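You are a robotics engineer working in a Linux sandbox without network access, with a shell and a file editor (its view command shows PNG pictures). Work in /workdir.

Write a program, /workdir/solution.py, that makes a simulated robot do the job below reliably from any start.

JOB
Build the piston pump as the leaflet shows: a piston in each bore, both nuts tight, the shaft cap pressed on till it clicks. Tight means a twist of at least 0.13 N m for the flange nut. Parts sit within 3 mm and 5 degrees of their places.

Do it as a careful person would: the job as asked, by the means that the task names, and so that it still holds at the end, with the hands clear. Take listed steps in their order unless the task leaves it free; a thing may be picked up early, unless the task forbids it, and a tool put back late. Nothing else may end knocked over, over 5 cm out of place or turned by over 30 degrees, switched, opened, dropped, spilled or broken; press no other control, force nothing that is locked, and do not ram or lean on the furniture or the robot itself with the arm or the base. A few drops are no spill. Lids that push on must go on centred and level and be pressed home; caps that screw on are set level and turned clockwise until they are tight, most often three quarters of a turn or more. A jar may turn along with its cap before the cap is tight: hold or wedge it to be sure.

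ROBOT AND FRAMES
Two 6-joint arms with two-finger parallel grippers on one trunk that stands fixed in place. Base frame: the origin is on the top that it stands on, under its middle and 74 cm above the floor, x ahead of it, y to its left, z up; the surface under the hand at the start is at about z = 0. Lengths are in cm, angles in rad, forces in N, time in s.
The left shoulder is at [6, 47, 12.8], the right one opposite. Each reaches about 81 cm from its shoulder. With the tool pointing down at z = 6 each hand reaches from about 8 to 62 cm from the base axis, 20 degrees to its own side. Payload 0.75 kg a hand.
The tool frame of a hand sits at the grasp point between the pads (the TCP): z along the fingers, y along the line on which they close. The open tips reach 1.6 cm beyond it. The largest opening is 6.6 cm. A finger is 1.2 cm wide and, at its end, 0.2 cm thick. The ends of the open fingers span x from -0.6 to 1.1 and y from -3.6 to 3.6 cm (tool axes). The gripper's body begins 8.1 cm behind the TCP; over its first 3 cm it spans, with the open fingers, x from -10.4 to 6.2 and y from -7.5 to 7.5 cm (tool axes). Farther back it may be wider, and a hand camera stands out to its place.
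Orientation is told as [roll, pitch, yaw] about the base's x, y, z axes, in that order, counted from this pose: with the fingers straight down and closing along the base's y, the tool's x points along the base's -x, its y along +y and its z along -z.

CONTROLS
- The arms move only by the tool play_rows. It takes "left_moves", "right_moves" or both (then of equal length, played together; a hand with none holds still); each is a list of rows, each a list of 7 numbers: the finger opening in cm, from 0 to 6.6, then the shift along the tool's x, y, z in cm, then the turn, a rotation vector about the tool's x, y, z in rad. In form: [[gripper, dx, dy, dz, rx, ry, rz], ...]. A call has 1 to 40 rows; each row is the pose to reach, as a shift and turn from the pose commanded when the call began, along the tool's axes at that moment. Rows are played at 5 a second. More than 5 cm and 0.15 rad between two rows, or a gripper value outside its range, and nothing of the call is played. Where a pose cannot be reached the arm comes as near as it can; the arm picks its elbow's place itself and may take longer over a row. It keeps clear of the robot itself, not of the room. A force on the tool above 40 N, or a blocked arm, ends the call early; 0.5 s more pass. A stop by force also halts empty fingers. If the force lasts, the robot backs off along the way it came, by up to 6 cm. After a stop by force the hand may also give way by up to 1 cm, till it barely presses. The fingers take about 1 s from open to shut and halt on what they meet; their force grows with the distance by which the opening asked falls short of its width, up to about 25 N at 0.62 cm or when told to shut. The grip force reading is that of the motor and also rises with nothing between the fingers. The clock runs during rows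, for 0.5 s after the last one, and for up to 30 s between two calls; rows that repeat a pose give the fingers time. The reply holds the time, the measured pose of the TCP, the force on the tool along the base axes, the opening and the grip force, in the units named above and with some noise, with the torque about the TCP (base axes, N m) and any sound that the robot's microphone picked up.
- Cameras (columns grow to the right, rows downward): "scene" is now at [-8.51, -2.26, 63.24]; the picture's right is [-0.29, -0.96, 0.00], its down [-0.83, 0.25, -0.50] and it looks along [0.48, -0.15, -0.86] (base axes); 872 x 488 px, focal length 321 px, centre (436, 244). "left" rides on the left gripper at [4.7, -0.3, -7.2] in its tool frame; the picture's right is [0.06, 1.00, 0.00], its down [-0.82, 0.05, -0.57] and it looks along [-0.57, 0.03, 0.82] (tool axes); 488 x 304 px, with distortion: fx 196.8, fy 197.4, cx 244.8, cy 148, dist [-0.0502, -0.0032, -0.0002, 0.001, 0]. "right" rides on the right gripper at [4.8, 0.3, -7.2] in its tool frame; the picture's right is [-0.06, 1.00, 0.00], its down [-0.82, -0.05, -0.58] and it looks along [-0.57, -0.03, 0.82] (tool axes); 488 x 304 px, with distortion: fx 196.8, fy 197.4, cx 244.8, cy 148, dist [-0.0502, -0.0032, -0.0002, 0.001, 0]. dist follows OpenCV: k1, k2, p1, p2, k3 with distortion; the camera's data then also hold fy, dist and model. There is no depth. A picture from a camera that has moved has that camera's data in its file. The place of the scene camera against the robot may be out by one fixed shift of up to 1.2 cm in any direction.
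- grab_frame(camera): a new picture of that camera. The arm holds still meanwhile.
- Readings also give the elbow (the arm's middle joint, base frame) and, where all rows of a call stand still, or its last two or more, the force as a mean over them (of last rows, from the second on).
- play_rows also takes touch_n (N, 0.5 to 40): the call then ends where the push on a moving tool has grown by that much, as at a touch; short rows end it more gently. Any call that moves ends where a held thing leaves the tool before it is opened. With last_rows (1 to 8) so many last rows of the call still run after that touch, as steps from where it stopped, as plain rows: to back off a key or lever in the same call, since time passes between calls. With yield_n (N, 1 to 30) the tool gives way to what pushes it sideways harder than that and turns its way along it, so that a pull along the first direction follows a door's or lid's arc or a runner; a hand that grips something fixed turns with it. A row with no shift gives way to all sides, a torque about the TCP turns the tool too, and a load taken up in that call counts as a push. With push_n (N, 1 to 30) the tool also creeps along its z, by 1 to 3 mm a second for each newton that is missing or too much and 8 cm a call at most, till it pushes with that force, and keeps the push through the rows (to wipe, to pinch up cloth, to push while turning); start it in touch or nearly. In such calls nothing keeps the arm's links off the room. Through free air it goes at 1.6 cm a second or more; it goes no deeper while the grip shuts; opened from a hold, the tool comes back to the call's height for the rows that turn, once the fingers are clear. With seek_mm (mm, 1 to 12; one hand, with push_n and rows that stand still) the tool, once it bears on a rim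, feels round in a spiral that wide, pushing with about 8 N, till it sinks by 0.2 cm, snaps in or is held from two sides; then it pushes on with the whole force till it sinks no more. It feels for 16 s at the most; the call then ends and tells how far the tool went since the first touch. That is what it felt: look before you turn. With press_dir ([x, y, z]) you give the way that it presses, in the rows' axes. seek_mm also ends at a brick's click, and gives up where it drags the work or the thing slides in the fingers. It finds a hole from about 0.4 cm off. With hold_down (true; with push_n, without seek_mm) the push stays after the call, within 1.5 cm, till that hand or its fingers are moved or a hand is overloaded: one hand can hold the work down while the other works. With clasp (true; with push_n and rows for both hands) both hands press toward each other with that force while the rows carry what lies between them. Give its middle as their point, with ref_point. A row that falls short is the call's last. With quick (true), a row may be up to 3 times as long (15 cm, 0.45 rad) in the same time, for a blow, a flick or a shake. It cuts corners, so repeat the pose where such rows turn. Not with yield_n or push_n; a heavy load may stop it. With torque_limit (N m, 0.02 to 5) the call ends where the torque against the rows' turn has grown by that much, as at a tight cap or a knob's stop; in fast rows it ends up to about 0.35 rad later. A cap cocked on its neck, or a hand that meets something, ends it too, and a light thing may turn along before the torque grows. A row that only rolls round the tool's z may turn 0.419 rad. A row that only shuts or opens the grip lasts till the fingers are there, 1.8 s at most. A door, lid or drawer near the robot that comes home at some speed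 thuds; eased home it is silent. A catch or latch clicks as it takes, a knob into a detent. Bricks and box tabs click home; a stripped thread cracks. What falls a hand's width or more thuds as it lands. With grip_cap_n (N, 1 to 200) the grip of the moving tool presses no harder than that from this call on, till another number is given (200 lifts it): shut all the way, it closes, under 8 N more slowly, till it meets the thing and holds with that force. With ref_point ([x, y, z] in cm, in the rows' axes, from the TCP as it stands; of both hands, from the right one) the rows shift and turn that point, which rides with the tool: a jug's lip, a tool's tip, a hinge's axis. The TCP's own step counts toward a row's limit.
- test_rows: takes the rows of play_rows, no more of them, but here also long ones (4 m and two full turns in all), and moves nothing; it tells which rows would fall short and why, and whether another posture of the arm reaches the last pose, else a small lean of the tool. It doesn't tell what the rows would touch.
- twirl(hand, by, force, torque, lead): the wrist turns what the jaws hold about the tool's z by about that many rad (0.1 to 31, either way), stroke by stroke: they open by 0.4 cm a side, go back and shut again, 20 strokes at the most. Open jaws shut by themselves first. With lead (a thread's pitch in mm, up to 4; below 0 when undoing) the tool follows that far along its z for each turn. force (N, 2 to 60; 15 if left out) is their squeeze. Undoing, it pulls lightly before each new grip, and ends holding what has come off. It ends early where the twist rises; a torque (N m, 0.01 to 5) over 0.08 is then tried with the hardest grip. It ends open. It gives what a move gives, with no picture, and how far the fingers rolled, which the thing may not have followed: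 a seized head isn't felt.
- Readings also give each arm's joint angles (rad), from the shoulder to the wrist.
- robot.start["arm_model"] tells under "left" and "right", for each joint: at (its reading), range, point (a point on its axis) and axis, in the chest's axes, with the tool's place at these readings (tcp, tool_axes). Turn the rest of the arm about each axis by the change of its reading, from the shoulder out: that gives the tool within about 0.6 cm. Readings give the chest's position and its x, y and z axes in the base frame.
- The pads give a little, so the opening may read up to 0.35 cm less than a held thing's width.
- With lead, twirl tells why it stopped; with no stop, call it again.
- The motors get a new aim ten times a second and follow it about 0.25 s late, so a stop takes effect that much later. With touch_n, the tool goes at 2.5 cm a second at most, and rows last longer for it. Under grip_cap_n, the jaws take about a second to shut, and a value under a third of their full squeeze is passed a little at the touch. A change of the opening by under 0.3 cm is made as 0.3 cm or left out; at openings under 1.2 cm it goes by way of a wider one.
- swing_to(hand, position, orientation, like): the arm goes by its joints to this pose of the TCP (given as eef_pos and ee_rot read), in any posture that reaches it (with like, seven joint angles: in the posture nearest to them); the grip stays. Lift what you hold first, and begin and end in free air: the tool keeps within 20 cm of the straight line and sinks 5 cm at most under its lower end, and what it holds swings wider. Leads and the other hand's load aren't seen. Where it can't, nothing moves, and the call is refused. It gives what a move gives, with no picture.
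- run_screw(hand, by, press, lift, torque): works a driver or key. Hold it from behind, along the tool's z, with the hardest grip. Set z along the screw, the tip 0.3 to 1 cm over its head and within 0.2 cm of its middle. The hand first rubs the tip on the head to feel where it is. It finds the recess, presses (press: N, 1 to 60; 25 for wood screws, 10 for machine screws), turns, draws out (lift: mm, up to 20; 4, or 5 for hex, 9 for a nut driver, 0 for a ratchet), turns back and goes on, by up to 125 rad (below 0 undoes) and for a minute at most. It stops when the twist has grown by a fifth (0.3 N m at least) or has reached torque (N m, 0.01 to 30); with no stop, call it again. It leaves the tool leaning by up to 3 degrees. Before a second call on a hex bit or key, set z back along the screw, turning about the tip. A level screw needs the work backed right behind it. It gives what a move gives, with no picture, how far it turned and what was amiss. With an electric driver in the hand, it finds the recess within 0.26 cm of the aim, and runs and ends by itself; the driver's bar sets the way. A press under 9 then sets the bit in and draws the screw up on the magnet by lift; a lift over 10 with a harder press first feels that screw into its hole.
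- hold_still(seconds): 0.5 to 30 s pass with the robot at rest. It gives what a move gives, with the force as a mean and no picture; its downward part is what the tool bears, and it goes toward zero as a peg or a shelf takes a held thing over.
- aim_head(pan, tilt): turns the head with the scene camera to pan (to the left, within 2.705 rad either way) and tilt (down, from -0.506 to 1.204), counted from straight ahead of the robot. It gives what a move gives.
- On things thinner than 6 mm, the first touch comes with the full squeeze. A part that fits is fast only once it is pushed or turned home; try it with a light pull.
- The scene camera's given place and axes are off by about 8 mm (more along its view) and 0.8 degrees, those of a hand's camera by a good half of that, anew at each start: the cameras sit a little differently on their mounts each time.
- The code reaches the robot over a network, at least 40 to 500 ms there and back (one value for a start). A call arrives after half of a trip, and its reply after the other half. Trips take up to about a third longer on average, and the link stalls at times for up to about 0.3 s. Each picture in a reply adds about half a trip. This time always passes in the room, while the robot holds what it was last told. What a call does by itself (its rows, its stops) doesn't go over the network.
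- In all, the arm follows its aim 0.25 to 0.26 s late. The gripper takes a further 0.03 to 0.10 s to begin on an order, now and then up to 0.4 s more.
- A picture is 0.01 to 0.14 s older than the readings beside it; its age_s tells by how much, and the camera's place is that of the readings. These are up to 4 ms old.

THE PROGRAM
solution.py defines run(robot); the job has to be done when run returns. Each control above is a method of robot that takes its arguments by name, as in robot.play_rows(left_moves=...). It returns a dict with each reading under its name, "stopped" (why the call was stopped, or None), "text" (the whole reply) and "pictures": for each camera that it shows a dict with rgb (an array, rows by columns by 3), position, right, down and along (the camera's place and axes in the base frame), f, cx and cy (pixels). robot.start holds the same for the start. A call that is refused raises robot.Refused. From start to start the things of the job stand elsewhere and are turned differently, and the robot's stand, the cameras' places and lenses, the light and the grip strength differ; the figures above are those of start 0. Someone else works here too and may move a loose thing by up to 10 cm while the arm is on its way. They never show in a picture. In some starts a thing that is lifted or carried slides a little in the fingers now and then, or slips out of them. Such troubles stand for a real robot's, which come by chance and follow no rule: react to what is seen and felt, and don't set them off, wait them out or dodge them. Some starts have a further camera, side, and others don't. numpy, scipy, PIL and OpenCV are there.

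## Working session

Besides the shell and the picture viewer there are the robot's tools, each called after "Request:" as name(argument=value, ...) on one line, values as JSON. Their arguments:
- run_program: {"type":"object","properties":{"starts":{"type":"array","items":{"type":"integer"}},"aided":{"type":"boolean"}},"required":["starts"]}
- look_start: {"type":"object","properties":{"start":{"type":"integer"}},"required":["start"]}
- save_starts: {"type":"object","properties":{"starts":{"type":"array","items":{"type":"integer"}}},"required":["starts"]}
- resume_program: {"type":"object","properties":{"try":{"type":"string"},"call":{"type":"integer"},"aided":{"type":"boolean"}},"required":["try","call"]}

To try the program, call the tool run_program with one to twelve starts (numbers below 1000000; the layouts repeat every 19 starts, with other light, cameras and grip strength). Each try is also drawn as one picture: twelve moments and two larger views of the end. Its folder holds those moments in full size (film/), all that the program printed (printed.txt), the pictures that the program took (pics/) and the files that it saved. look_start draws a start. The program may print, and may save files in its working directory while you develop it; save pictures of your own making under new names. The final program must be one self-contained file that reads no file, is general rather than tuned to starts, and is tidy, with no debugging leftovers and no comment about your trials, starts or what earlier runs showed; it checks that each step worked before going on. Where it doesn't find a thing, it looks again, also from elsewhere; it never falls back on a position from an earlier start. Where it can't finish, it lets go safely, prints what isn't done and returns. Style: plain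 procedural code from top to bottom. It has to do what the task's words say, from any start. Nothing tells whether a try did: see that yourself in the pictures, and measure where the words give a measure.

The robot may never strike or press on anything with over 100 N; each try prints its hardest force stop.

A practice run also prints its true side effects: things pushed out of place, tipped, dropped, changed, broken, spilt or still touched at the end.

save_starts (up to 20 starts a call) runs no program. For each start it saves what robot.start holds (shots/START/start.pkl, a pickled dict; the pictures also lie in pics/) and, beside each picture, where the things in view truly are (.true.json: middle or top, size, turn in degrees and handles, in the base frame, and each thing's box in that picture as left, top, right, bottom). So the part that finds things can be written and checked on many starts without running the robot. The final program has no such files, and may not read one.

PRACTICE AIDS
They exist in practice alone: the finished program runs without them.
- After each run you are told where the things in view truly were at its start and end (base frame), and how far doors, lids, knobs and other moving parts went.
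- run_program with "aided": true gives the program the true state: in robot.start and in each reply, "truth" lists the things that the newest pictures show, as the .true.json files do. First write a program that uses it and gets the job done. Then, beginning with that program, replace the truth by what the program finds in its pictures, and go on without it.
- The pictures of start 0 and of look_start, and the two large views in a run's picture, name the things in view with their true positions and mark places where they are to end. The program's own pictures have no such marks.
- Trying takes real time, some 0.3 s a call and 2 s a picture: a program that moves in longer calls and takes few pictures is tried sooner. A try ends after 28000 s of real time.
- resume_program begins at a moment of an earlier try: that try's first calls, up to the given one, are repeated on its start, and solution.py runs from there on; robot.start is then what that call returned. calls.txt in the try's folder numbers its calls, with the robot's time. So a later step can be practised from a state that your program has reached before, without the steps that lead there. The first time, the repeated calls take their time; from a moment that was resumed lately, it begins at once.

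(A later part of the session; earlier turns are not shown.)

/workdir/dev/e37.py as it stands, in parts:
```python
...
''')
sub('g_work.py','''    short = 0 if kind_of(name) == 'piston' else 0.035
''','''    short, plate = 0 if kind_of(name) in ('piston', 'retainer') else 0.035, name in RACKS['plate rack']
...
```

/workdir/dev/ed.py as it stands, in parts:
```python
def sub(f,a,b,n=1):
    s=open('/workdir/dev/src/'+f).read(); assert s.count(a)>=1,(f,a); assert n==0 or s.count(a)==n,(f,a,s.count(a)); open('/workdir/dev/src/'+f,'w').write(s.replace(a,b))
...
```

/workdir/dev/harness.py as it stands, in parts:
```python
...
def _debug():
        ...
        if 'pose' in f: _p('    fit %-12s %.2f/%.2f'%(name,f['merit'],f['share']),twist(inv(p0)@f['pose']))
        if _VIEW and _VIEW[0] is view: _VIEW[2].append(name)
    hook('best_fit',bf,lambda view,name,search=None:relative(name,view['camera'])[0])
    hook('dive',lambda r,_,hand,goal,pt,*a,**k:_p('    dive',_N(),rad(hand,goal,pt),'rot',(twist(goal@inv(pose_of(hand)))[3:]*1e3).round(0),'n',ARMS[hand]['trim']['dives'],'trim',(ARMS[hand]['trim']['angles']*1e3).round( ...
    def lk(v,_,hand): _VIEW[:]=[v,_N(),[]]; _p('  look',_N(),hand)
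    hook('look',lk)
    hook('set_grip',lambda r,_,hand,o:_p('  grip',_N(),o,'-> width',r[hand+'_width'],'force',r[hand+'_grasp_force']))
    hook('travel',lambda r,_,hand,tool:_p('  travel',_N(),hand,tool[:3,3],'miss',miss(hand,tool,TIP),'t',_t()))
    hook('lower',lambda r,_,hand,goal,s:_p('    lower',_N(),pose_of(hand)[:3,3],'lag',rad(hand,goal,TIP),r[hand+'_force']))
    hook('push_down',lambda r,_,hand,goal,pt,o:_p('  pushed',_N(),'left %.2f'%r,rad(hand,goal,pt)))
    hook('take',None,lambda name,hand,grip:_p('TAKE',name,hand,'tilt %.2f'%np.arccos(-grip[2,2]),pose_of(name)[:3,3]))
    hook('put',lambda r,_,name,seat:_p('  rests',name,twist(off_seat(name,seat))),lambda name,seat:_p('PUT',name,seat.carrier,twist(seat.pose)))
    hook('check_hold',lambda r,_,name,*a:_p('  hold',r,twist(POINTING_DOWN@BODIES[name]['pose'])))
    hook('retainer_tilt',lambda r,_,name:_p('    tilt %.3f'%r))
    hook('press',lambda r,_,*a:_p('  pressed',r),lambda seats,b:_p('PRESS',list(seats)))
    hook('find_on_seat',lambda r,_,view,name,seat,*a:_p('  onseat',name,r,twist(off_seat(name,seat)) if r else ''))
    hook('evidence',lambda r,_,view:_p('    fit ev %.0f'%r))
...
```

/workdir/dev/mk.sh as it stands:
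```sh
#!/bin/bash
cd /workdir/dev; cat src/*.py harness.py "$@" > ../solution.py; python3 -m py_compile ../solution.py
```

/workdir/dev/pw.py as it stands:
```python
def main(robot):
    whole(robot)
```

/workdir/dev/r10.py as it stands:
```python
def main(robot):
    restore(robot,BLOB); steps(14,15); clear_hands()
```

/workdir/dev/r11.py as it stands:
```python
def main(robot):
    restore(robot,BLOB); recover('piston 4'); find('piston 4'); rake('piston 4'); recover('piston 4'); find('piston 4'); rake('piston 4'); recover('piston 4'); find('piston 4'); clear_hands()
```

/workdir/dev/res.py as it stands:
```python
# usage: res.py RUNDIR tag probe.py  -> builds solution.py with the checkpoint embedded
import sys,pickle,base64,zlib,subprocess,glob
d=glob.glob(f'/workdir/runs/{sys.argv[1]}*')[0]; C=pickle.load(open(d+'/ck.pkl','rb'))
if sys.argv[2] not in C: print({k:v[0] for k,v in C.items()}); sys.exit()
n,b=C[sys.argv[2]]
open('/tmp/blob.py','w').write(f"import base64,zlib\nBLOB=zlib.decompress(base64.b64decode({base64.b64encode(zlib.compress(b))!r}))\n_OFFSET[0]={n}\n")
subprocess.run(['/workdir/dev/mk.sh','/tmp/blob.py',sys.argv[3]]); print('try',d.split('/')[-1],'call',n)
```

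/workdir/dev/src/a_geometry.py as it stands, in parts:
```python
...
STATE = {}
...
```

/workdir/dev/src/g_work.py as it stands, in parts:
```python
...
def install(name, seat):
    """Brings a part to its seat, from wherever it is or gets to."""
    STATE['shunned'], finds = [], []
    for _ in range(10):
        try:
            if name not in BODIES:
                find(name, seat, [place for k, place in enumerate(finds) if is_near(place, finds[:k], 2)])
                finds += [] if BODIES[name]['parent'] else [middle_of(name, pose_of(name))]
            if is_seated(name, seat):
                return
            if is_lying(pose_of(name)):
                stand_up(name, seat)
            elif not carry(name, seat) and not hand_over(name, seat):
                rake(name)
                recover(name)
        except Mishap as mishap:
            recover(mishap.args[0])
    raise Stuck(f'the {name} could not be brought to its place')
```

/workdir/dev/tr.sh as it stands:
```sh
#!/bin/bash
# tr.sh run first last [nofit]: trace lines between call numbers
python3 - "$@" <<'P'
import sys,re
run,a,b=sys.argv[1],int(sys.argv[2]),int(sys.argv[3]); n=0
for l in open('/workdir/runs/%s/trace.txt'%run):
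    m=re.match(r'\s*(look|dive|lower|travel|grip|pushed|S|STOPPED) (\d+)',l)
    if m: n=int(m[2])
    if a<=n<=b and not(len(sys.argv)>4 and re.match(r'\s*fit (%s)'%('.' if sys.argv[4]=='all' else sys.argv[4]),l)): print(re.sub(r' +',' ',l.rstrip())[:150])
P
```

Request:
resume_program(try="067_start86", call=232)

```text
start 86: the program ran to its end; ended at 404 s after 12 calls; force stops 0; side effects: pump piston is still touched; picture: runs/069_start86/film.png
truly, at the start (base frame, cm): valve plate middle [46.4, 33.9, 2.7], turned -95.0 degrees; cylinder barrel middle [20.4, -10.8, 2.5], turned -121.0 degrees; guide collar middle [22.4, -22.0, 1.9], turned -109.0 degrees; retainer plate middle [45.7, 25.4, 2.6], turned -95.0 degrees; piston middle [18.2, 25.4, 3.6], turned -113.0 degrees; piston middle [16.7, 21.7, 3.6], turned -113.0 degrees; piston middle [15.2, 18.0, 3.6], turned -113.0 degrees; piston middle [13.6, 14.3, 3.6], turned -113.0 degrees; piston middle [21.2, 22.0, 3.6], turned -113.0 degrees; piston middle [19.6, 18.3, 3.6], turned -113.0 degrees; piston middle [18.1, 14.6, 3.6], turned -113.0 degrees; drive shaft middle [18.8, -32.4, 6.6], turned -109.0 degrees; thrust plate middle [44.9, 16.9, 2.7], turned -95.0 degrees; shaft bearing middle [20.4, -27.1, 1.8], turned -109.0 degrees; pump housing middle [44.5, -24.1, 4.9], turned -100.0 degrees; flange nut middle [17.8, -20.4, 1.9], turned -109.0 degrees
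truly, at the end (base frame, cm): valve plate middle [28.5, 5.0, 4.3], turned -87.0 degrees; cylinder barrel middle [28.5, 5.0, 7.1], turned -142.0 degrees; guide collar middle [28.5, 5.0, 9.3], turned -91.0 degrees; retainer plate middle [28.4, 5.0, 9.8], turned -140.0 degrees; piston middle [30.4, 5.5, 12.2], turned -116.0 degrees; piston middle [16.7, 21.7, 3.6], turned -113.0 degrees; piston middle [15.2, 18.0, 3.6], turned -113.0 degrees; piston middle [18.8, 8.8, 0.7], turned -100.0 degrees; piston middle [21.2, 22.0, 3.6], turned -113.0 degrees; piston middle [19.6, 18.3, 3.6], turned -113.0 degrees; piston middle [18.1, 14.6, 3.6], turned -113.0 degrees; drive shaft middle [18.8, -32.4, 6.6], turned -109.0 degrees; thrust plate middle [44.9, 16.9, 2.7], turned -95.0 degrees; shaft bearing middle [20.4, -27.1, 1.8], turned -109.0 degrees; pump housing middle [44.5, -24.1, 4.9], turned -100.0 degrees; flange nut middle [17.8, -20.4, 1.9], turned -109.0 degrees
232 MISHAP piston 4 [] 
240 FOUND piston 4 None [21.09  8.11  0.69  2.12 -0.08 -2.23]
244 EXC piston in bore 1 TypeError("_debug.<locals>.<lambda>() missing 1 required positional argument: 's'") [('rake', 1950)]
```

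```bash
cd /workdir/dev; sed -i "s/hook('lower',lambda r,_,hand,goal,s:/hook('lower',lambda r,_,hand,goal,s=0:/" harness.py; python3 - <<'E'
from ed import *
sub('g_work.py','''    STATE['shunned'], finds = [], []
    for _ in range(10):''','''    STATE['shunned'], finds = [], []
    for _ in range(14):''')
E
python3 res.py 067_start86 mishap232 r11.py
```

```text
try 067_start86 call 232
```

Request:
resume_program(try="067_start86", call=232)

```text
start 86: the program ran to its end; ended at 453 s after 36 calls; force stops 0; side effects: none; picture: runs/070_start86/film.png
truly, at the start (base frame, cm): valve plate middle [46.4, 33.9, 2.7], turned -95.0 degrees; cylinder barrel middle [20.4, -10.8, 2.5], turned -121.0 degrees; guide collar middle [22.4, -22.0, 1.9], turned -109.0 degrees; retainer plate middle [45.7, 25.4, 2.6], turned -95.0 degrees; piston middle [18.2, 25.4, 3.6], turned -113.0 degrees; piston middle [16.7, 21.7, 3.6], turned -113.0 degrees; piston middle [15.2, 18.0, 3.6], turned -113.0 degrees; piston middle [13.6, 14.3, 3.6], turned -113.0 degrees; piston middle [21.2, 22.0, 3.6], turned -113.0 degrees; piston middle [19.6, 18.3, 3.6], turned -113.0 degrees; piston middle [18.1, 14.6, 3.6], turned -113.0 degrees; drive shaft middle [18.8, -32.4, 6.6], turned -109.0 degrees; thrust plate middle [44.9, 16.9, 2.7], turned -95.0 degrees; shaft bearing middle [20.4, -27.1, 1.8], turned -109.0 degrees; pump housing middle [44.5, -24.1, 4.9], turned -100.0 degrees; flange nut middle [17.8, -20.4, 1.9], turned -109.0 degrees
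truly, at the end (base frame, cm): valve plate middle [28.5, 5.0, 4.3], turned -87.0 degrees; cylinder barrel middle [28.5, 5.0, 7.1], turned -142.0 degrees; guide collar middle [28.5, 5.0, 9.3], turned -91.0 degrees; retainer plate middle [28.4, 5.0, 9.8], turned -140.0 degrees; piston middle [30.4, 5.5, 12.2], turned -116.0 degrees; piston middle [16.7, 21.7, 3.6], turned -113.0 degrees; piston middle [15.2, 18.0, 3.6], turned -113.0 degrees; piston middle [18.0, 7.1, 0.7], turned 91.0 degrees; piston middle [21.2, 22.0, 3.6], turned -113.0 degrees; piston middle [19.6, 18.3, 3.6], turned -113.0 degrees; piston middle [18.1, 14.6, 3.6], turned -113.0 degrees; drive shaft middle [18.8, -32.4, 6.6], turned -109.0 degrees; thrust plate middle [44.9, 16.9, 2.7], turned -95.0 degrees; shaft bearing middle [20.4, -27.1, 1.8], turned -109.0 degrees; pump housing middle [44.5, -24.1, 4.9], turned -100.0 degrees; flange nut middle [17.8, -20.4, 1.9], turned -109.0 degrees
232 MISHAP piston 4 [] 
240 FOUND piston 4 None [21.11  8.12  0.67  2.12 -0.08 -2.23]
246 MISHAP piston 4 [] [21.11  8.12  0.67]
254 FOUND piston 4 None [21.18  7.2   0.64  2.13  0.07 -2.24]
259 MISHAP piston 4 [] [21.18  7.2   0.64]
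267 FOUND piston 4 None [20.29  6.43  0.61  2.11  0.1  -2.23]
268 END OK
```

```bash
cd /workdir/dev; python3 res.py 067_start82 s13 r10.py
```

```text
try 067_start82 call 638
```

Request:
resume_program(try="067_start82", call=638)

```text
start 82: the program ran to its end; ended at 1896 s after 390 calls; force stops 0; side effects: none; picture: runs/071_start82/film.png
truly, at the start (base frame, cm): valve plate middle [29.0, -44.7, 2.7], turned 96.0 degrees; cylinder barrel middle [61.4, 1.3, 2.5], turned 121.0 degrees; guide collar middle [64.0, 13.9, 1.9], turned 104.0 degrees; retainer plate middle [28.1, -36.2, 2.6], turned 96.0 degrees; piston middle [50.8, -43.9, 3.6], turned 57.0 degrees; piston middle [53.0, -40.6, 3.6], turned 57.0 degrees; piston middle [55.1, -37.2, 3.6], turned 57.0 degrees; piston middle [57.3, -33.8, 3.6], turned 57.0 degrees; piston middle [48.5, -40.1, 3.6], turned 57.0 degrees; piston middle [50.7, -36.7, 3.6], turned 57.0 degrees; piston middle [52.8, -33.4, 3.6], turned 57.0 degrees; drive shaft middle [61.4, 24.6, 6.6], turned 104.0 degrees; thrust plate middle [27.2, -27.8, 2.7], turned 96.0 degrees; shaft bearing middle [62.9, 19.3, 1.8], turned 104.0 degrees; pump housing middle [40.6, 12.7, 4.9], turned 72.0 degrees; flange nut middle [68.7, 15.1, 1.9], turned 104.0 degrees
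truly, at the end (base frame, cm): valve plate middle [46.5, -10.0, 4.3], turned 90.0 degrees; cylinder barrel middle [46.5, -10.0, 7.1], turned 40.0 degrees; guide collar middle [46.5, -10.0, 9.3], turned 7.0 degrees; retainer plate middle [46.5, -9.9, 9.8], turned 91.0 degrees; drive shaft middle [46.5, -9.9, 11.0], turned 46.0 degrees; thrust plate middle [46.5, -9.9, 10.7], turned 72.0 degrees; shaft bearing middle [46.5, -9.9, 11.6], turned 44.0 degrees; pump housing middle [46.5, -9.9, 8.9], turned 90.0 degrees; flange nut middle [46.5, -3.2, 5.9], turned 34.0 degrees; flange nut middle [46.5, -16.8, 5.9], turned 84.0 degrees; shaft cap middle [46.5, -9.9, 15.8], turned 28.0 degrees; plate holder middle [28.0, -36.3, 1.4], turned 96.0 degrees; piston holder middle [52.3, -37.8, 1.5], turned 58.0 degrees
1025 TEXT heard: snap
1028 END OK
```

```bash
cd /workdir/dev; ./tr.sh 071_start82 600 1030 all | grep -E "TIGHT|nut |TAKE|PUT|travel|grip" | awk '/grip/{printf "%s ",$6; next}{print ""; printf "%s", $0}' | cut -c1-260
```

```text
 travel 639 right [ 32. -47. 36.] miss [ 0.03 -0.15 -0.07] t 1173.1
 travel 640 left [62.58 16.8 13.94] miss [ 0.06 -0.05 0.01] t 1177.6
 travel 642 left [68.07 14.73 7.56] miss [-0.06 -0.25 -0.07] t 1179.81.87 
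PUT nut 1 None [35. -6. 0. 0. 0. 0.6]
 travel 650 left [34.98 -5.31 5.11] miss [0.3 0.07 0.02] t 1195.52.86 
 rests nut 1 [ 0.05 -0.01 0.05 -0. 0. 0.01]
TAKE nut 1 left tilt 0.45 [35.05 -5.98 0.05]
 travel 660 left [33.98 -4.43 14.13] miss [0.14 0.08 0.07] t 1210.8
 travel 662 left [34.96 -5.85 6.47] miss [ 0.05 0.12 -0.23] t 1212.61.64 
PUT nut 1 base [ 6.8 0. 5.2 0. 0. -0.9]
 travel 670 left [46.02 -3.48 12.3 ] miss [ 0.04 -0.03 -0.42] t 1224.72.83 
 rests nut 1 [-0. 0. 1.1 0. 0. 0. ]
 travel 682 left [45.89 -3.17 12.47] miss [-0.12 -0.06 0.04] t 1242.0
 nut [ 6.79 -0.04 6.21 -0.04 0.03 -0.92]1.64 1.66 1.64 1.68 1.64 1.66 1.66 1.64 1.66 1.68 1.78 1.83 1.64 1.64 1.66 1.66 1.68 1.64 1.64 1.64 1.78 1.66 1.66 1.66 1.66 1.64 1.66 1.66 1.66 1.68 1.66 1.66 1.68 1.66 1.64 1.68 1.68 2.75 
 nut [ 6.82 -0.05 5.27 -0. 0.01 1.12]
 TIGHT True
HAND OVER nut 2
TAKE nut 2 left tilt 0.60 [67.35 19.4 1.13]
 travel 807 left [64.83 22.05 14.05] miss [ 0.01 -0.11 0.04] t 1507.4
 travel 809 left [67.12 19.64 7.56] miss [-0.03 -0.16 -0.14] t 1509.21.64 
PUT nut 2 None [35. -6. 0. 0. 0. 1.2]
 travel 817 left [34.91 -5.58 5.22] miss [ 0.11 -0.01 -0.01] t 1524.22.83 
 rests nut 2 [ 0.03 -0.07 0.02 -0. 0. 0.01]
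TAKE nut 2 right tilt 0.30 [35.08 -6. 0.02]
 travel 827 left [32. 47. 36.] miss [ 0.03 -0. -0.22] t 1543.2
 travel 828 right [35.09 -5.98 14.17] miss [-0.1 -0.01 -0.26] t 1547.71.64 
PUT nut 2 base [-6.8 0. 5.2 0. 0. 0. ]
 travel 836 right [ 46.03 -17.36 12.31] miss [ 0.15 -0.1 -0.39] t 1560.92.83 
 rests nut 2 [ 0. 0. 1.1 -0. -0. 0. ]
 travel 850 right [ 46.09 -17.38 12.36] miss [ 0.05 -0.06 -0.28] t 1583.9
 nut [-6.77 0.01 6.26 -0.01 -0.04 -0.01]1.64 1.64 1.64 1.64 1.64 1.64 1.64 1.64 1.64 1.64 1.64 1.64 1.64 1.64 1.64 1.64 1.64 1.64 1.64 1.64 1.64 1.64 1.64 1.64 1.64 1.64 1.64 1.64 1.64 1.64 1.64 1.64 1.66 1.64 1.64 1.64 1.64 2.77 
 nut [-6.8 -0.03 5.34 0.02 -0.02 -2.2 ]
 TIGHT True
TAKE cap left tilt 0.45 [66.37 24.31 1.12]
 travel 973 right [ 32. -47. 36.] miss [-0.12 0.05 0.08] t 1802.8
 travel 974 left [65.17 24.66 14.13] miss [ 0.15 -0.11 -0.45] t 1807.1
 travel 976 left [66.32 24.33 7.89] miss [ 0.09 0.02 -0.3 ] t 1808.92.1 
PUT cap None [35. -3. 0. 0. 0. 0.9]
 travel 985 left [34.91 -2.92 5.44] miss [0.22 0.1 0.12] t 1826.23.21 
TAKE cap right tilt 0.30 [34.92 -2.81 -0.05]
 travel 995 left [32. 47. 36.] miss [ 0.02 0.01 -0.09] t 1844.0
 travel 996 right [34.95 -2.73 14.17] miss [ 0.08 0.01 -0.21] t 1848.72.06 
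PUT cap barrel [ 0. 0. 10.25 0. 0. 1.5 ]
 travel 1004 right [ 46.1 -10.37 21.56] miss [-0.01 0.07 0.08] t 1860.73.15 
 travel 1018 right [ 46.18 -10.24 22.29] miss [0.13 0.13 0.01] t 1880.0
 travel 1028 right [ 32. -47. 36.] miss [ 0.07 -0.09 0.04] t 1896.0
```

```bash
cd /workdir/dev; rm -rf src_v13; cp -r src src_v13; ./mk.sh pw.py; df -h /workdir | tail -1
```

```text
/dev/vda        252G   17G   65G  21% /
```

Request:
run_program(starts=[95,96,99,100,101,104,105,106,110,111,112,113])

```text
start 95: the program ran to its end; ended at 1451 s after 845 calls; force stops 0; side effects: none; picture: runs/072_start95/film.png
truly, at the start (base frame, cm): valve plate middle [43.1, 32.2, 2.7], turned -99.0 degrees; cylinder barrel middle [9.4, -13.6, 2.5], turned -91.0 degrees; guide collar middle [19.4, -20.8, 1.9], turned -91.0 degrees; retainer plate middle [41.8, 23.8, 2.6], turned -99.0 degrees; piston middle [5.6, 26.7, 3.6], turned -106.0 degrees; piston middle [4.5, 22.9, 3.6], turned -106.0 degrees; piston middle [3.4, 19.0, 3.6], turned -106.0 degrees; piston middle [2.3, 15.2, 3.6], turned -106.0 degrees; piston middle [8.9, 23.7, 3.6], turned -106.0 degrees; piston middle [7.8, 19.9, 3.6], turned -106.0 degrees; piston middle [6.7, 16.0, 3.6], turned -106.0 degrees; drive shaft middle [19.2, -31.8, 6.6], turned -91.0 degrees; thrust plate middle [40.5, 15.4, 2.7], turned -99.0 degrees; shaft bearing middle [19.1, -26.3, 1.8], turned -91.0 degrees; pump housing middle [31.3, -31.8, 4.9], turned -99.0 degrees; flange nut middle [14.6, -20.7, 1.9], turned -91.0 degrees
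truly, at the end (base frame, cm): drive shaft middle [23.5, 0.0, 11.0], turned -76.0 degrees; pump housing middle [23.5, 0.1, 8.9], turned -90.0 degrees; flange nut middle [23.5, -6.8, 5.9], turned -69.0 degrees; flange nut middle [23.5, 6.8, 5.9], turned -86.0 degrees; shaft cap middle [23.5, 0.0, 15.8], turned -90.0 degrees; shaft holder middle [17.0, -26.3, 2.0], turned -92.0 degrees; plate holder middle [41.8, 23.9, 1.4], turned -99.0 degrees
842 TEXT heard: snap
845 END OK

start 96: the program ran to its end; ended at 1388 s after 862 calls; force stops 0; side effects: none; picture: runs/072_start96/film.png
truly, at the start (base frame, cm): valve plate middle [44.5, 35.6, 2.7], turned -88.0 degrees; cylinder barrel middle [15.8, -10.8, 2.5], turned -86.0 degrees; guide collar middle [26.6, -25.2, 1.9], turned -125.0 degrees; retainer plate middle [44.8, 27.1, 2.6], turned -88.0 degrees; piston middle [8.5, 23.1, 3.6], turned -78.0 degrees; piston middle [9.3, 19.2, 3.6], turned -78.0 degrees; piston middle [10.2, 15.3, 3.6], turned -78.0 degrees; piston middle [12.0, 25.9, 3.6], turned -78.0 degrees; piston middle [12.8, 22.0, 3.6], turned -78.0 degrees; piston middle [13.7, 18.1, 3.6], turned -78.0 degrees; drive shaft middle [20.3, -34.3, 6.6], turned -125.0 degrees; thrust plate middle [45.1, 18.6, 2.7], turned -88.0 degrees; shaft bearing middle [23.3, -29.6, 1.8], turned -125.0 degrees; pump housing middle [46.8, -22.3, 4.9], turned -81.0 degrees; flange nut middle [22.6, -22.5, 1.9], turned -125.0 degrees; flange nut middle [19.8, -26.6, 1.9], turned -125.0 degrees
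truly, at the end (base frame, cm): valve plate middle [28.5, 5.0, 4.3], turned -89.0 degrees; cylinder barrel middle [28.5, 5.0, 7.1], turned -86.0 degrees; guide collar middle [28.6, 5.0, 9.3], turned -109.0 degrees; retainer plate middle [28.5, 5.0, 9.8], turned -138.0 degrees; piston middle [29.3, 6.9, 8.1], turned -46.0 degrees; piston middle [27.5, 6.8, 8.0], turned -147.0 degrees; piston middle [26.5, 5.3, 8.1], turned -61.0 degrees; piston middle [30.3, 3.8, 8.1], turned -124.0 degrees; drive shaft middle [28.5, 5.0, 11.0], turned -103.0 degrees; thrust plate middle [28.5, 5.0, 10.7], turned -113.0 degrees; shaft bearing middle [28.6, 5.0, 11.6], turned -115.0 degrees; pump housing middle [28.5, 5.0, 8.9], turned -90.0 degrees; flange nut middle [28.5, -1.8, 5.9], turned -129.0 degrees; flange nut middle [28.5, 11.8, 5.9], turned -105.0 degrees; shaft cap middle [28.5, 5.0, 15.8], turned -13.0 degrees; shaft holder middle [21.5, -28.5, 2.0], turned -125.0 degrees
32 FOUND plate rack None [44.82 27.52  0.   -0.   -0.   -1.53]
459 TEXT right hand out of reach, approached as far as the arm can: row 1 (row 1: the arm can't take that pos
859 TEXT heard: snap
862 END OK

start 99: the program ran to its end; ended at 1606 s after 871 calls; force stops 0; side effects: none; picture: runs/072_start99/film.png
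truly, at the start (base frame, cm): valve plate middle [1.6, -30.3, 2.7], turned 77.0 degrees; cylinder barrel middle [33.0, 10.9, 2.5], turned 97.0 degrees; retainer plate middle [3.6, -22.0, 2.6], turned 77.0 degrees; piston middle [23.6, -33.5, 3.6], turned 100.0 degrees; drive shaft middle [20.7, 29.1, 6.6], turned 87.0 degrees; thrust plate middle [5.6, -13.8, 2.7], turned 77.0 degrees; shaft bearing middle [20.6, 23.6, 1.8], turned 87.0 degrees; pump housing middle [1.4, 25.9, 4.9], turned 104.0 degrees; piston holder middle [20.6, -28.0, 1.5], turned 100.0 degrees; shaft holder middle [22.6, 23.5, 2.0], turned 87.0 degrees
truly, at the end (base frame, cm): valve plate middle [16.5, 0.0, 4.3], turned 86.0 degrees; cylinder barrel middle [16.5, 0.0, 7.1], turned 90.0 degrees; drive shaft middle [16.5, 0.0, 11.0], turned 56.0 degrees; thrust plate middle [16.5, -0.1, 10.7], turned 74.0 degrees; pump housing middle [16.5, -0.1, 8.9], turned 90.0 degrees; flange nut middle [16.5, 6.8, 5.9], turned 59.0 degrees; shaft cap middle [16.5, -0.1, 15.8], turned 53.0 degrees; piston holder middle [20.4, -28.0, 1.5], turned 101.0 degrees; shaft holder middle [22.6, 23.6, 2.0], turned 88.0 degrees
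67 MISHAP barrel ['travel', 'follow', 'send'] [31.    9.06 12.57]
76 FOUND barrel None [33.41 11.72 -0.06  0.   -0.    0.78]
105 STOPPED 105 stopped in row 5 (left hand): the held thing left the tool; the commanded pose is now the 
105 MISHAP collar ['slide', 'follow', 'send'] [20.52 18.01  4.62]
114 FOUND collar None [20.45 17.99  1.22 -0.02 -0.01  0.01]
868 TEXT heard: snap
871 END OK

start 100: the program ran to its end; ended at 1504 s after 900 calls; force stops 0; side effects: none; picture: runs/072_start100/film.png
truly, at the start (base frame, cm): valve plate middle [42.3, 31.3, 2.7], turned -79.0 degrees; cylinder barrel middle [15.0, -2.3, 2.5], turned -94.0 degrees; guide collar middle [25.2, -16.8, 1.9], turned -129.0 degrees; retainer plate middle [43.8, 22.9, 2.6], turned -79.0 degrees; piston middle [9.1, 29.5, 3.6], turned -102.0 degrees; piston middle [8.2, 25.6, 3.6], turned -102.0 degrees; piston middle [7.3, 21.7, 3.6], turned -102.0 degrees; piston middle [6.5, 17.8, 3.6], turned -102.0 degrees; piston middle [12.5, 26.7, 3.6], turned -102.0 degrees; piston middle [11.7, 22.8, 3.6], turned -102.0 degrees; piston middle [10.8, 18.9, 3.6], turned -102.0 degrees; drive shaft middle [18.2, -25.4, 6.6], turned -129.0 degrees; thrust plate middle [45.4, 14.6, 2.7], turned -79.0 degrees; shaft bearing middle [21.5, -21.0, 1.8], turned -129.0 degrees; pump housing middle [44.4, -18.8, 4.9], turned -110.0 degrees; flange nut middle [21.4, -13.8, 1.9], turned -129.0 degrees
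truly, at the end (base frame, cm): valve plate middle [28.5, 5.0, 4.3], turned -91.0 degrees; cylinder barrel middle [28.5, 5.0, 7.1], turned -90.0 degrees; guide collar middle [28.5, 5.0, 9.3], turned -126.0 degrees; retainer plate middle [28.5, 5.0, 9.8], turned -90.0 degrees; piston middle [30.6, 5.4, 8.1], turned -81.0 degrees; piston middle [29.4, 6.9, 8.1], turned -69.0 degrees; piston middle [27.6, 6.9, 8.1], turned 5.0 degrees; piston middle [26.5, 5.4, 8.1], turned -71.0 degrees; piston middle [26.9, 3.7, 8.1], turned -88.0 degrees; piston middle [28.5, 2.8, 8.1], turned -92.0 degrees; piston middle [30.2, 3.7, 8.1], turned -153.0 degrees; drive shaft middle [28.5, 5.0, 11.0], turned -125.0 degrees; thrust plate middle [28.5, 5.0, 10.7], turned -48.0 degrees; shaft bearing middle [28.5, 5.0, 11.6], turned -116.0 degrees; pump housing middle [28.5, 5.1, 8.9], turned -90.0 degrees; flange nut middle [28.5, -1.8, 5.9], turned -135.0 degrees
511 TEXT right hand out of reach, approached as far as the arm can: row 1 (row 1: the arm can't take that pos
897 TEXT heard: snap
900 END OK

start 101: the program ran to its end; ended at 2003 s after 1196 calls; force stops 0; side effects: none; picture: runs/072_start101/film.png
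truly, at the start (base frame, cm): valve plate middle [29.0, -44.7, 2.7], turned 96.0 degrees; cylinder barrel middle [61.4, 1.3, 2.5], turned 121.0 degrees; guide collar middle [64.0, 13.9, 1.9], turned 104.0 degrees; retainer plate middle [28.1, -36.2, 2.6], turned 96.0 degrees; piston middle [50.8, -43.9, 3.6], turned 57.0 degrees; piston middle [53.0, -40.6, 3.6], turned 57.0 degrees; piston middle [55.1, -37.2, 3.6], turned 57.0 degrees; piston middle [57.3, -33.8, 3.6], turned 57.0 degrees; piston middle [48.5, -40.1, 3.6], turned 57.0 degrees; piston middle [50.7, -36.7, 3.6], turned 57.0 degrees; piston middle [52.8, -33.4, 3.6], turned 57.0 degrees; drive shaft middle [61.4, 24.6, 6.6], turned 104.0 degrees; thrust plate middle [27.2, -27.8, 2.7], turned 96.0 degrees; shaft bearing middle [62.9, 19.3, 1.8], turned 104.0 degrees; pump housing middle [40.6, 12.7, 4.9], turned 72.0 degrees; flange nut middle [68.7, 15.1, 1.9], turned 104.0 degrees
truly, at the end (base frame, cm): valve plate middle [46.5, -10.0, 4.3], turned 90.0 degrees; cylinder barrel middle [46.5, -10.0, 7.1], turned 40.0 degrees; guide collar middle [46.5, -10.0, 9.3], turned 7.0 degrees; retainer plate middle [46.5, -10.0, 9.8], turned 90.0 degrees; piston middle [47.5, -11.9, 8.1], turned 91.0 degrees; piston middle [48.6, -10.4, 8.1], turned 88.0 degrees; piston middle [48.2, -8.7, 8.1], turned 88.0 degrees; piston middle [46.5, -7.9, 8.1], turned 77.0 degrees; piston middle [44.9, -8.7, 8.1], turned 98.0 degrees; piston middle [44.5, -10.5, 8.1], turned 87.0 degrees; piston middle [45.6, -11.9, 8.1], turned 22.0 degrees; drive shaft middle [46.5, -10.0, 11.0], turned 46.0 degrees; thrust plate middle [46.5, -10.0, 10.7], turned 72.0 degrees; shaft bearing middle [46.5, -9.9, 11.6], turned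 46.0 degrees; pump housing middle [46.4, -10.0, 8.9], turned 90.0 degrees; flange nut middle [46.5, -3.2, 6.1], turned 123.0 degrees
691 MISHAP nut 1 ['hand_over', 'carry', 'take'] [68.76 15.21  1.17]
705 FOUND nut 1 shaft rack [68.97 15.3   1.18  0.    0.    1.85]
803 MISHAP nut 1 ['carry', 'put', 'insert'] [46.83 -3.25  7.83]
820 FOUND nut 1 None [54.27  5.11 -0.09 -0.01  0.01  0.85]
1193 TEXT heard: snap
1196 END OK

start 104: the program ran to its end; ended at 1060 s after 549 calls; force stops 0; side effects: none; picture: runs/072_start104/film.png
truly, at the start (base frame, cm): valve plate middle [44.4, 19.5, 2.7], turned -88.0 degrees; cylinder barrel middle [12.1, -10.7, 2.5], turned -94.0 degrees; guide collar middle [10.2, -21.4, 1.9], turned -57.0 degrees; retainer plate middle [44.7, 11.0, 2.6], turned -88.0 degrees; piston middle [19.8, 20.0, 3.6], turned -64.0 degrees; piston middle [21.6, 16.5, 3.6], turned -64.0 degrees; piston middle [23.3, 12.9, 3.6], turned -64.0 degrees; piston middle [25.1, 9.3, 3.6], turned -64.0 degrees; piston middle [24.3, 20.0, 3.6], turned -64.0 degrees; piston middle [26.0, 16.4, 3.6], turned -64.0 degrees; piston middle [27.8, 12.9, 3.6], turned -64.0 degrees; drive shaft middle [16.2, -30.7, 6.6], turned -57.0 degrees; thrust plate middle [45.0, 2.5, 2.7], turned -88.0 degrees; shaft bearing middle [13.0, -26.2, 1.8], turned -57.0 degrees; pump housing middle [47.0, -25.8, 4.9], turned -83.0 degrees; flange nut middle [6.1, -24.0, 1.9], turned -57.0 degrees
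truly, at the end (base frame, cm): valve plate middle [28.5, -5.0, 4.3], turned -91.0 degrees; cylinder barrel middle [28.5, -5.0, 7.1], turned -90.0 degrees; guide collar middle [28.4, -4.9, 9.3], turned -73.0 degrees; retainer plate middle [28.4, -4.9, 9.8], turned -141.0 degrees; piston middle [30.5, -4.5, 8.1], turned -65.0 degrees; piston middle [29.4, -3.1, 8.1], turned -65.0 degrees; piston middle [44.5, -5.7, 2.4], turned -91.0 degrees; piston middle [26.4, -4.5, 8.1], turned -72.0 degrees; piston middle [26.8, -6.2, 8.1], turned -64.0 degrees; piston middle [28.4, -7.0, 8.1], turned -76.0 degrees; piston middle [30.1, -6.3, 8.1], turned -82.0 degrees; drive shaft middle [16.2, -30.7, 6.6], turned -57.0 degrees; thrust plate middle [45.0, 2.5, 2.7], turned -88.0 degrees; shaft bearing middle [13.0, -26.2, 1.8], turned -57.0 degrees; pump housing middle [47.0, -25.8, 4.9], turned -83.0 degrees; flange nut middle [6.1, -24.0, 1.9], turned -57.0 degrees
Stopped, because the piston 3 was not found. Not done: piston in bore 3, shaft, thrust plate, bearing, housing, nuts, cap
114 MISHAP retainer ['put', 'dive', 'send'] [27.96 -5.24 13.08]
128 FOUND retainer None [ 35.22 -11.52   0.69   0.04   0.27   0.23]
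244 MISHAP piston 6 ['press_in', 'press', 'check_seats'] 
248 FOUND piston 6 barrel [27.74 -6.98  7.35 -0.02 -0.02  0.16]
419 MISHAP piston 3 ['carry', 'put', 'insert'] [26.57 -3.26 10.79]
548 FAIL piston in bore 3 Stuck('the piston 3 was not found') [('fit_pistons', 2113), ('press_in', 2097), ('install', 2022), ('find', 1635)]
549 END OK

start 105: the program ran to its end; ended at 902 s after 469 calls; force stops 0; side effects: none; picture: runs/072_start105/film.png
truly, at the start (base frame, cm): valve plate middle [46.4, 33.9, 2.7], turned -95.0 degrees; cylinder barrel middle [20.4, -10.8, 2.5], turned -121.0 degrees; guide collar middle [22.4, -22.0, 1.9], turned -109.0 degrees; retainer plate middle [45.7, 25.4, 2.6], turned -95.0 degrees; piston middle [18.2, 25.4, 3.6], turned -113.0 degrees; piston middle [16.7, 21.7, 3.6], turned -113.0 degrees; piston middle [15.2, 18.0, 3.6], turned -113.0 degrees; piston middle [13.6, 14.3, 3.6], turned -113.0 degrees; piston middle [21.2, 22.0, 3.6], turned -113.0 degrees; piston middle [19.6, 18.3, 3.6], turned -113.0 degrees; piston middle [18.1, 14.6, 3.6], turned -113.0 degrees; drive shaft middle [18.8, -32.4, 6.6], turned -109.0 degrees; thrust plate middle [44.9, 16.9, 2.7], turned -95.0 degrees; shaft bearing middle [20.4, -27.1, 1.8], turned -109.0 degrees; pump housing middle [44.5, -24.1, 4.9], turned -100.0 degrees; flange nut middle [17.8, -20.4, 1.9], turned -109.0 degrees
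truly, at the end (base frame, cm): valve plate middle [28.5, 5.0, 4.3], turned -90.0 degrees; cylinder barrel middle [28.5, 5.0, 7.1], turned -141.0 degrees; guide collar middle [28.5, 5.1, 9.3], turned -100.0 degrees; retainer plate middle [28.4, 5.1, 9.8], turned -141.0 degrees; piston middle [30.5, 5.5, 8.1], turned -116.0 degrees; piston middle [29.4, 7.0, 8.1], turned -107.0 degrees; piston middle [15.1, 18.0, 3.6], turned -113.0 degrees; piston middle [26.4, 5.5, 8.1], turned -97.0 degrees; piston middle [26.8, 3.7, 8.1], turned -111.0 degrees; piston middle [28.5, 3.0, 8.1], turned -106.0 degrees; piston middle [37.6, 6.9, 2.4], turned -89.0 degrees; drive shaft middle [18.8, -32.4, 6.6], turned -109.0 degrees; thrust plate middle [44.9, 16.9, 2.7], turned -95.0 degrees; shaft bearing middle [20.4, -27.1, 1.8], turned -109.0 degrees; pump housing middle [44.5, -24.1, 4.9], turned -100.0 degrees; flange nut middle [17.8, -20.4, 1.9], turned -109.0 degrees
Stopped, because the piston 7 was not found. Not done: piston in bore 7, piston in bore 3, shaft, thrust plate, bearing, housing, nuts, cap
342 MISHAP piston 7 ['carry', 'put', 'insert'] [29.54  3.47 11.24]
468 FAIL piston in bore 7 Stuck('the piston 7 was not found') [('fit_pistons', 2113), ('press_in', 2097), ('install', 2022), ('find', 1635)]
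469 END OK

start 106: the program ran to its end; ended at 1584 s after 830 calls; force stops 0; side effects: none; picture: runs/072_start106/film.png
truly, at the start (base frame, cm): valve plate middle [47.9, 23.3, 2.7], turned -100.0 degrees; cylinder barrel middle [13.6, -22.4, 2.5], turned -87.0 degrees; guide collar middle [28.6, -26.1, 1.9], turned -100.0 degrees; retainer plate middle [46.4, 15.0, 2.6], turned -100.0 degrees; piston middle [22.8, 23.3, 3.6], turned -53.0 degrees; piston middle [25.2, 20.1, 3.6], turned -53.0 degrees; piston middle [27.6, 16.9, 3.6], turned -53.0 degrees; piston middle [30.0, 13.7, 3.6], turned -53.0 degrees; piston middle [27.2, 24.1, 3.6], turned -53.0 degrees; piston middle [29.6, 20.9, 3.6], turned -53.0 degrees; piston middle [32.0, 17.7, 3.6], turned -53.0 degrees; drive shaft middle [26.7, -36.9, 6.6], turned -100.0 degrees; thrust plate middle [44.9, 6.6, 2.7], turned -100.0 degrees; shaft bearing middle [27.4, -31.5, 1.8], turned -100.0 degrees; pump housing middle [41.1, -31.3, 4.9], turned -62.0 degrees; flange nut middle [23.9, -25.3, 1.9], turned -100.0 degrees
truly, at the end (base frame, cm): cylinder barrel middle [28.5, -5.0, 7.1], turned -93.0 degrees; guide collar middle [28.6, -5.0, 9.3], turned -92.0 degrees; retainer plate middle [28.5, -5.0, 9.8], turned -145.0 degrees; drive shaft middle [28.5, -5.0, 11.0], turned -64.0 degrees; thrust plate middle [28.6, -5.0, 10.7], turned -117.0 degrees; shaft bearing middle [28.6, -5.0, 11.6], turned -70.0 degrees; pump housing middle [28.5, -5.0, 8.9], turned -90.0 degrees; flange nut middle [28.5, -11.8, 5.9], turned -76.0 degrees; flange nut middle [28.5, 1.8, 5.9], turned -93.0 degrees; shaft cap middle [28.6, -5.0, 15.8], turned -56.0 degrees; shaft holder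 middle [25.4, -31.1, 2.0], turned -100.0 degrees; piston holder middle [28.0, 19.8, 1.5], turned -53.0 degrees
827 TEXT heard: snap
830 END OK

start 110: the program ran to its end; ended at 1435 s after 857 calls; force stops 0; side effects: none; picture: runs/072_start110/film.png
truly, at the start (base frame, cm): valve plate middle [41.5, 29.1, 2.7], turned -97.0 degrees; cylinder barrel middle [13.6, -21.4, 2.5], turned -77.0 degrees; guide collar middle [25.6, -31.2, 1.9], turned -92.0 degrees; retainer plate middle [40.5, 20.6, 2.6], turned -97.0 degrees; piston middle [17.7, 19.1, 3.6], turned -128.0 degrees; piston middle [15.2, 15.9, 3.6], turned -128.0 degrees; piston middle [12.8, 12.8, 3.6], turned -128.0 degrees; piston middle [10.3, 9.6, 3.6], turned -128.0 degrees; piston middle [19.6, 15.1, 3.6], turned -128.0 degrees; piston middle [17.2, 11.9, 3.6], turned -128.0 degrees; piston middle [14.7, 8.7, 3.6], turned -128.0 degrees; drive shaft middle [25.2, -42.2, 6.6], turned -92.0 degrees; thrust plate middle [39.5, 12.2, 2.7], turned -97.0 degrees; shaft bearing middle [25.2, -36.7, 1.8], turned -92.0 degrees; pump housing middle [43.9, -19.7, 4.9], turned -58.0 degrees; flange nut middle [20.8, -31.0, 1.9], turned -92.0 degrees
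truly, at the end (base frame, cm): valve plate middle [28.5, -5.0, 4.3], turned -90.0 degrees; cylinder barrel middle [28.5, -5.0, 7.1], turned -91.0 degrees; guide collar middle [28.5, -5.1, 9.3], turned -81.0 degrees; retainer plate middle [28.5, -5.0, 9.8], turned -142.0 degrees; drive shaft middle [28.5, -5.0, 11.0], turned -35.0 degrees; thrust plate middle [28.5, -5.0, 10.7], turned -105.0 degrees; shaft bearing middle [28.5, -5.0, 11.6], turned -48.0 degrees; pump housing middle [28.6, -5.0, 8.9], turned -90.0 degrees; flange nut middle [28.5, -11.8, 5.9], turned -68.0 degrees; flange nut middle [28.5, 1.8, 5.9], turned -98.0 degrees; shaft cap middle [28.5, -5.0, 15.8], turned -46.0 degrees; shaft holder middle [23.2, -36.6, 2.0], turned -93.0 degrees; plate holder middle [40.5, 20.7, 1.4], turned -97.0 degrees
854 TEXT heard: snap
857 END OK

start 111: the program ran to its end; ended at 1649 s after 874 calls; force stops 0; side effects: none; picture: runs/072_start111/film.png
truly, at the start (base frame, cm): valve plate middle [46.2, 30.4, 2.7], turned -89.0 degrees; cylinder barrel middle [12.6, -20.5, 2.5], turned -77.0 degrees; guide collar middle [26.2, -24.2, 1.9], turned -80.0 degrees; retainer plate middle [46.4, 21.9, 2.6], turned -89.0 degrees; piston middle [14.2, 14.9, 3.6], turned -89.0 degrees; piston middle [14.3, 10.9, 3.6], turned -89.0 degrees; piston middle [14.3, 6.9, 3.6], turned -89.0 degrees; piston middle [14.4, 2.9, 3.6], turned -89.0 degrees; piston middle [18.2, 13.0, 3.6], turned -89.0 degrees; piston middle [18.3, 9.0, 3.6], turned -89.0 degrees; piston middle [18.3, 5.0, 3.6], turned -89.0 degrees; drive shaft middle [28.2, -35.0, 6.6], turned -80.0 degrees; thrust plate middle [46.6, 13.4, 2.7], turned -89.0 degrees; shaft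 bearing middle [27.0, -29.6, 1.8], turned -80.0 degrees; pump housing middle [42.6, -32.0, 4.9], turned -107.0 degrees; flange nut middle [21.5, -25.0, 1.9], turned -80.0 degrees
truly, at the end (base frame, cm): valve plate middle [28.5, -5.0, 4.3], turned -90.0 degrees; cylinder barrel middle [28.5, -5.0, 7.1], turned -90.0 degrees; guide collar middle [28.5, -5.0, 9.3], turned -78.0 degrees; retainer plate middle [28.4, -5.0, 9.8], turned -141.0 degrees; piston middle [30.5, -4.5, 8.1], turned -84.0 degrees; piston middle [29.4, -3.1, 8.1], turned -74.0 degrees; piston middle [27.6, -3.1, 8.1], turned -147.0 degrees; piston middle [26.4, -4.5, 8.1], turned -110.0 degrees; piston middle [26.8, -6.3, 8.0], turned -70.0 degrees; piston middle [28.5, -7.1, 8.1], turned -108.0 degrees; piston middle [30.1, -6.3, 8.1], turned -105.0 degrees; drive shaft middle [28.5, -5.0, 11.0], turned -45.0 degrees; thrust plate middle [28.5, -4.9, 10.7], turned -132.0 degrees; shaft bearing middle [28.4, -4.9, 11.6], turned -53.0 degrees; pump housing middle [28.5, -4.9, 8.9], turned -90.0 degrees; flange nut middle [28.5, -11.8, 5.9], turned -72.0 degrees
32 FOUND plate rack None [45.91 22.94  0.    0.    0.   -1.54]
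871 TEXT heard: snap
874 END OK

start 112: the program ran to its end; ended at 1522 s after 830 calls; force stops 0; side effects: none; picture: runs/072_start112/film.png
truly, at the start (base frame, cm): valve plate middle [44.0, 23.7, 2.7], turned -95.0 degrees; cylinder barrel middle [25.3, -22.6, 2.5], turned -67.0 degrees; guide collar middle [13.7, -19.4, 1.9], turned -98.0 degrees; retainer plate middle [43.3, 15.2, 2.6], turned -95.0 degrees; drive shaft middle [12.2, -30.3, 6.6], turned -98.0 degrees; thrust plate middle [42.6, 6.8, 2.7], turned -95.0 degrees; shaft bearing middle [12.7, -24.9, 1.8], turned -98.0 degrees; pump housing middle [46.7, -25.0, 4.9], turned -97.0 degrees; flange nut middle [8.9, -18.8, 1.9], turned -98.0 degrees; flange nut middle [8.2, -23.7, 1.9], turned -98.0 degrees; shaft cap middle [7.4, -28.7, 2.2], turned -98.0 degrees; plate holder middle [43.3, 15.2, 1.4], turned -95.0 degrees; leaflet middle [66.4, -15.6, 13.3], turned -91.0 degrees; piston holder middle [14.9, 15.8, 1.5], turned -88.0 degrees; shaft holder middle [10.7, -24.6, 2.0], turned -98.0 degrees
truly, at the end (base frame, cm): valve plate middle [28.5, -5.0, 4.3], turned -91.0 degrees; cylinder barrel middle [28.5, -5.0, 7.1], turned -39.0 degrees; guide collar middle [28.5, -4.9, 9.3], turned -104.0 degrees; retainer plate middle [28.5, -5.0, 9.8], turned -142.0 degrees; drive shaft middle [28.5, -5.0, 11.0], turned -110.0 degrees; thrust plate middle [28.5, -5.0, 10.7], turned -97.0 degrees; shaft bearing middle [28.5, -5.0, 11.6], turned -104.0 degrees; pump housing middle [28.6, -5.0, 8.9], turned -90.0 degrees; flange nut middle [28.5, -11.8, 5.9], turned -133.0 degrees; flange nut middle [28.5, 1.8, 5.9], turned -159.0 degrees; shaft cap middle [28.5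, -5.0, 15.8], turned -115.0 degrees
281 MISHAP piston 5 ['press_in', 'press', 'check_seats'] 
285 FOUND piston 5 barrel [28.66 -7.6   7.75 -0.04 -0.01  0.91]
827 TEXT heard: snap
830 END OK

start 113: the program ran to its end; ended at 1481 s after 831 calls; force stops 0; side effects: none; picture: runs/072_start113/film.png
truly, at the start (base frame, cm): valve plate middle [33.3, -33.5, 2.7], turned 117.0 degrees; cylinder barrel middle [27.8, 13.4, 2.5], turned 133.0 degrees; guide collar middle [9.7, 20.3, 1.9], turned 112.0 degrees; retainer plate middle [29.4, -26.0, 2.6], turned 117.0 degrees; piston middle [45.5, -4.9, 3.6], turned 154.0 degrees; piston middle [41.9, -3.1, 3.6], turned 154.0 degrees; piston middle [38.3, -1.4, 3.6], turned 154.0 degrees; piston middle [34.7, 0.4, 3.6], turned 154.0 degrees; piston middle [41.9, -7.6, 3.6], turned 154.0 degrees; piston middle [38.4, -5.9, 3.6], turned 154.0 degrees; piston middle [34.8, -4.1, 3.6], turned 154.0 degrees; drive shaft middle [5.6, 30.5, 6.6], turned 112.0 degrees; thrust plate middle [25.4, -18.4, 2.7], turned 117.0 degrees; shaft bearing middle [7.9, 25.5, 1.8], turned 112.0 degrees; pump housing middle [-8.0, 14.6, 4.9], turned 165.0 degrees; flange nut middle [14.2, 22.1, 1.9], turned 112.0 degrees
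truly, at the end (base frame, cm): drive shaft middle [18.7, -2.4, 11.0], turned 102.0 degrees; pump housing middle [18.7, -2.5, 8.9], turned 135.0 degrees; flange nut middle [13.9, 2.3, 5.9], turned 156.0 degrees; flange nut middle [23.5, -7.3, 5.9], turned 139.0 degrees; shaft cap middle [18.7, -2.4, 15.8], turned 98.0 degrees; plate holder middle [29.4, -26.0, 1.4], turned 117.0 degrees
32 FOUND shaft rack None [ 9.48 26.61  0.   -0.   -0.    1.95]
34 FOUND barrel None [27.58 13.83 -0.    0.    0.    0.52]
828 TEXT heard: snap
831 END OK
```

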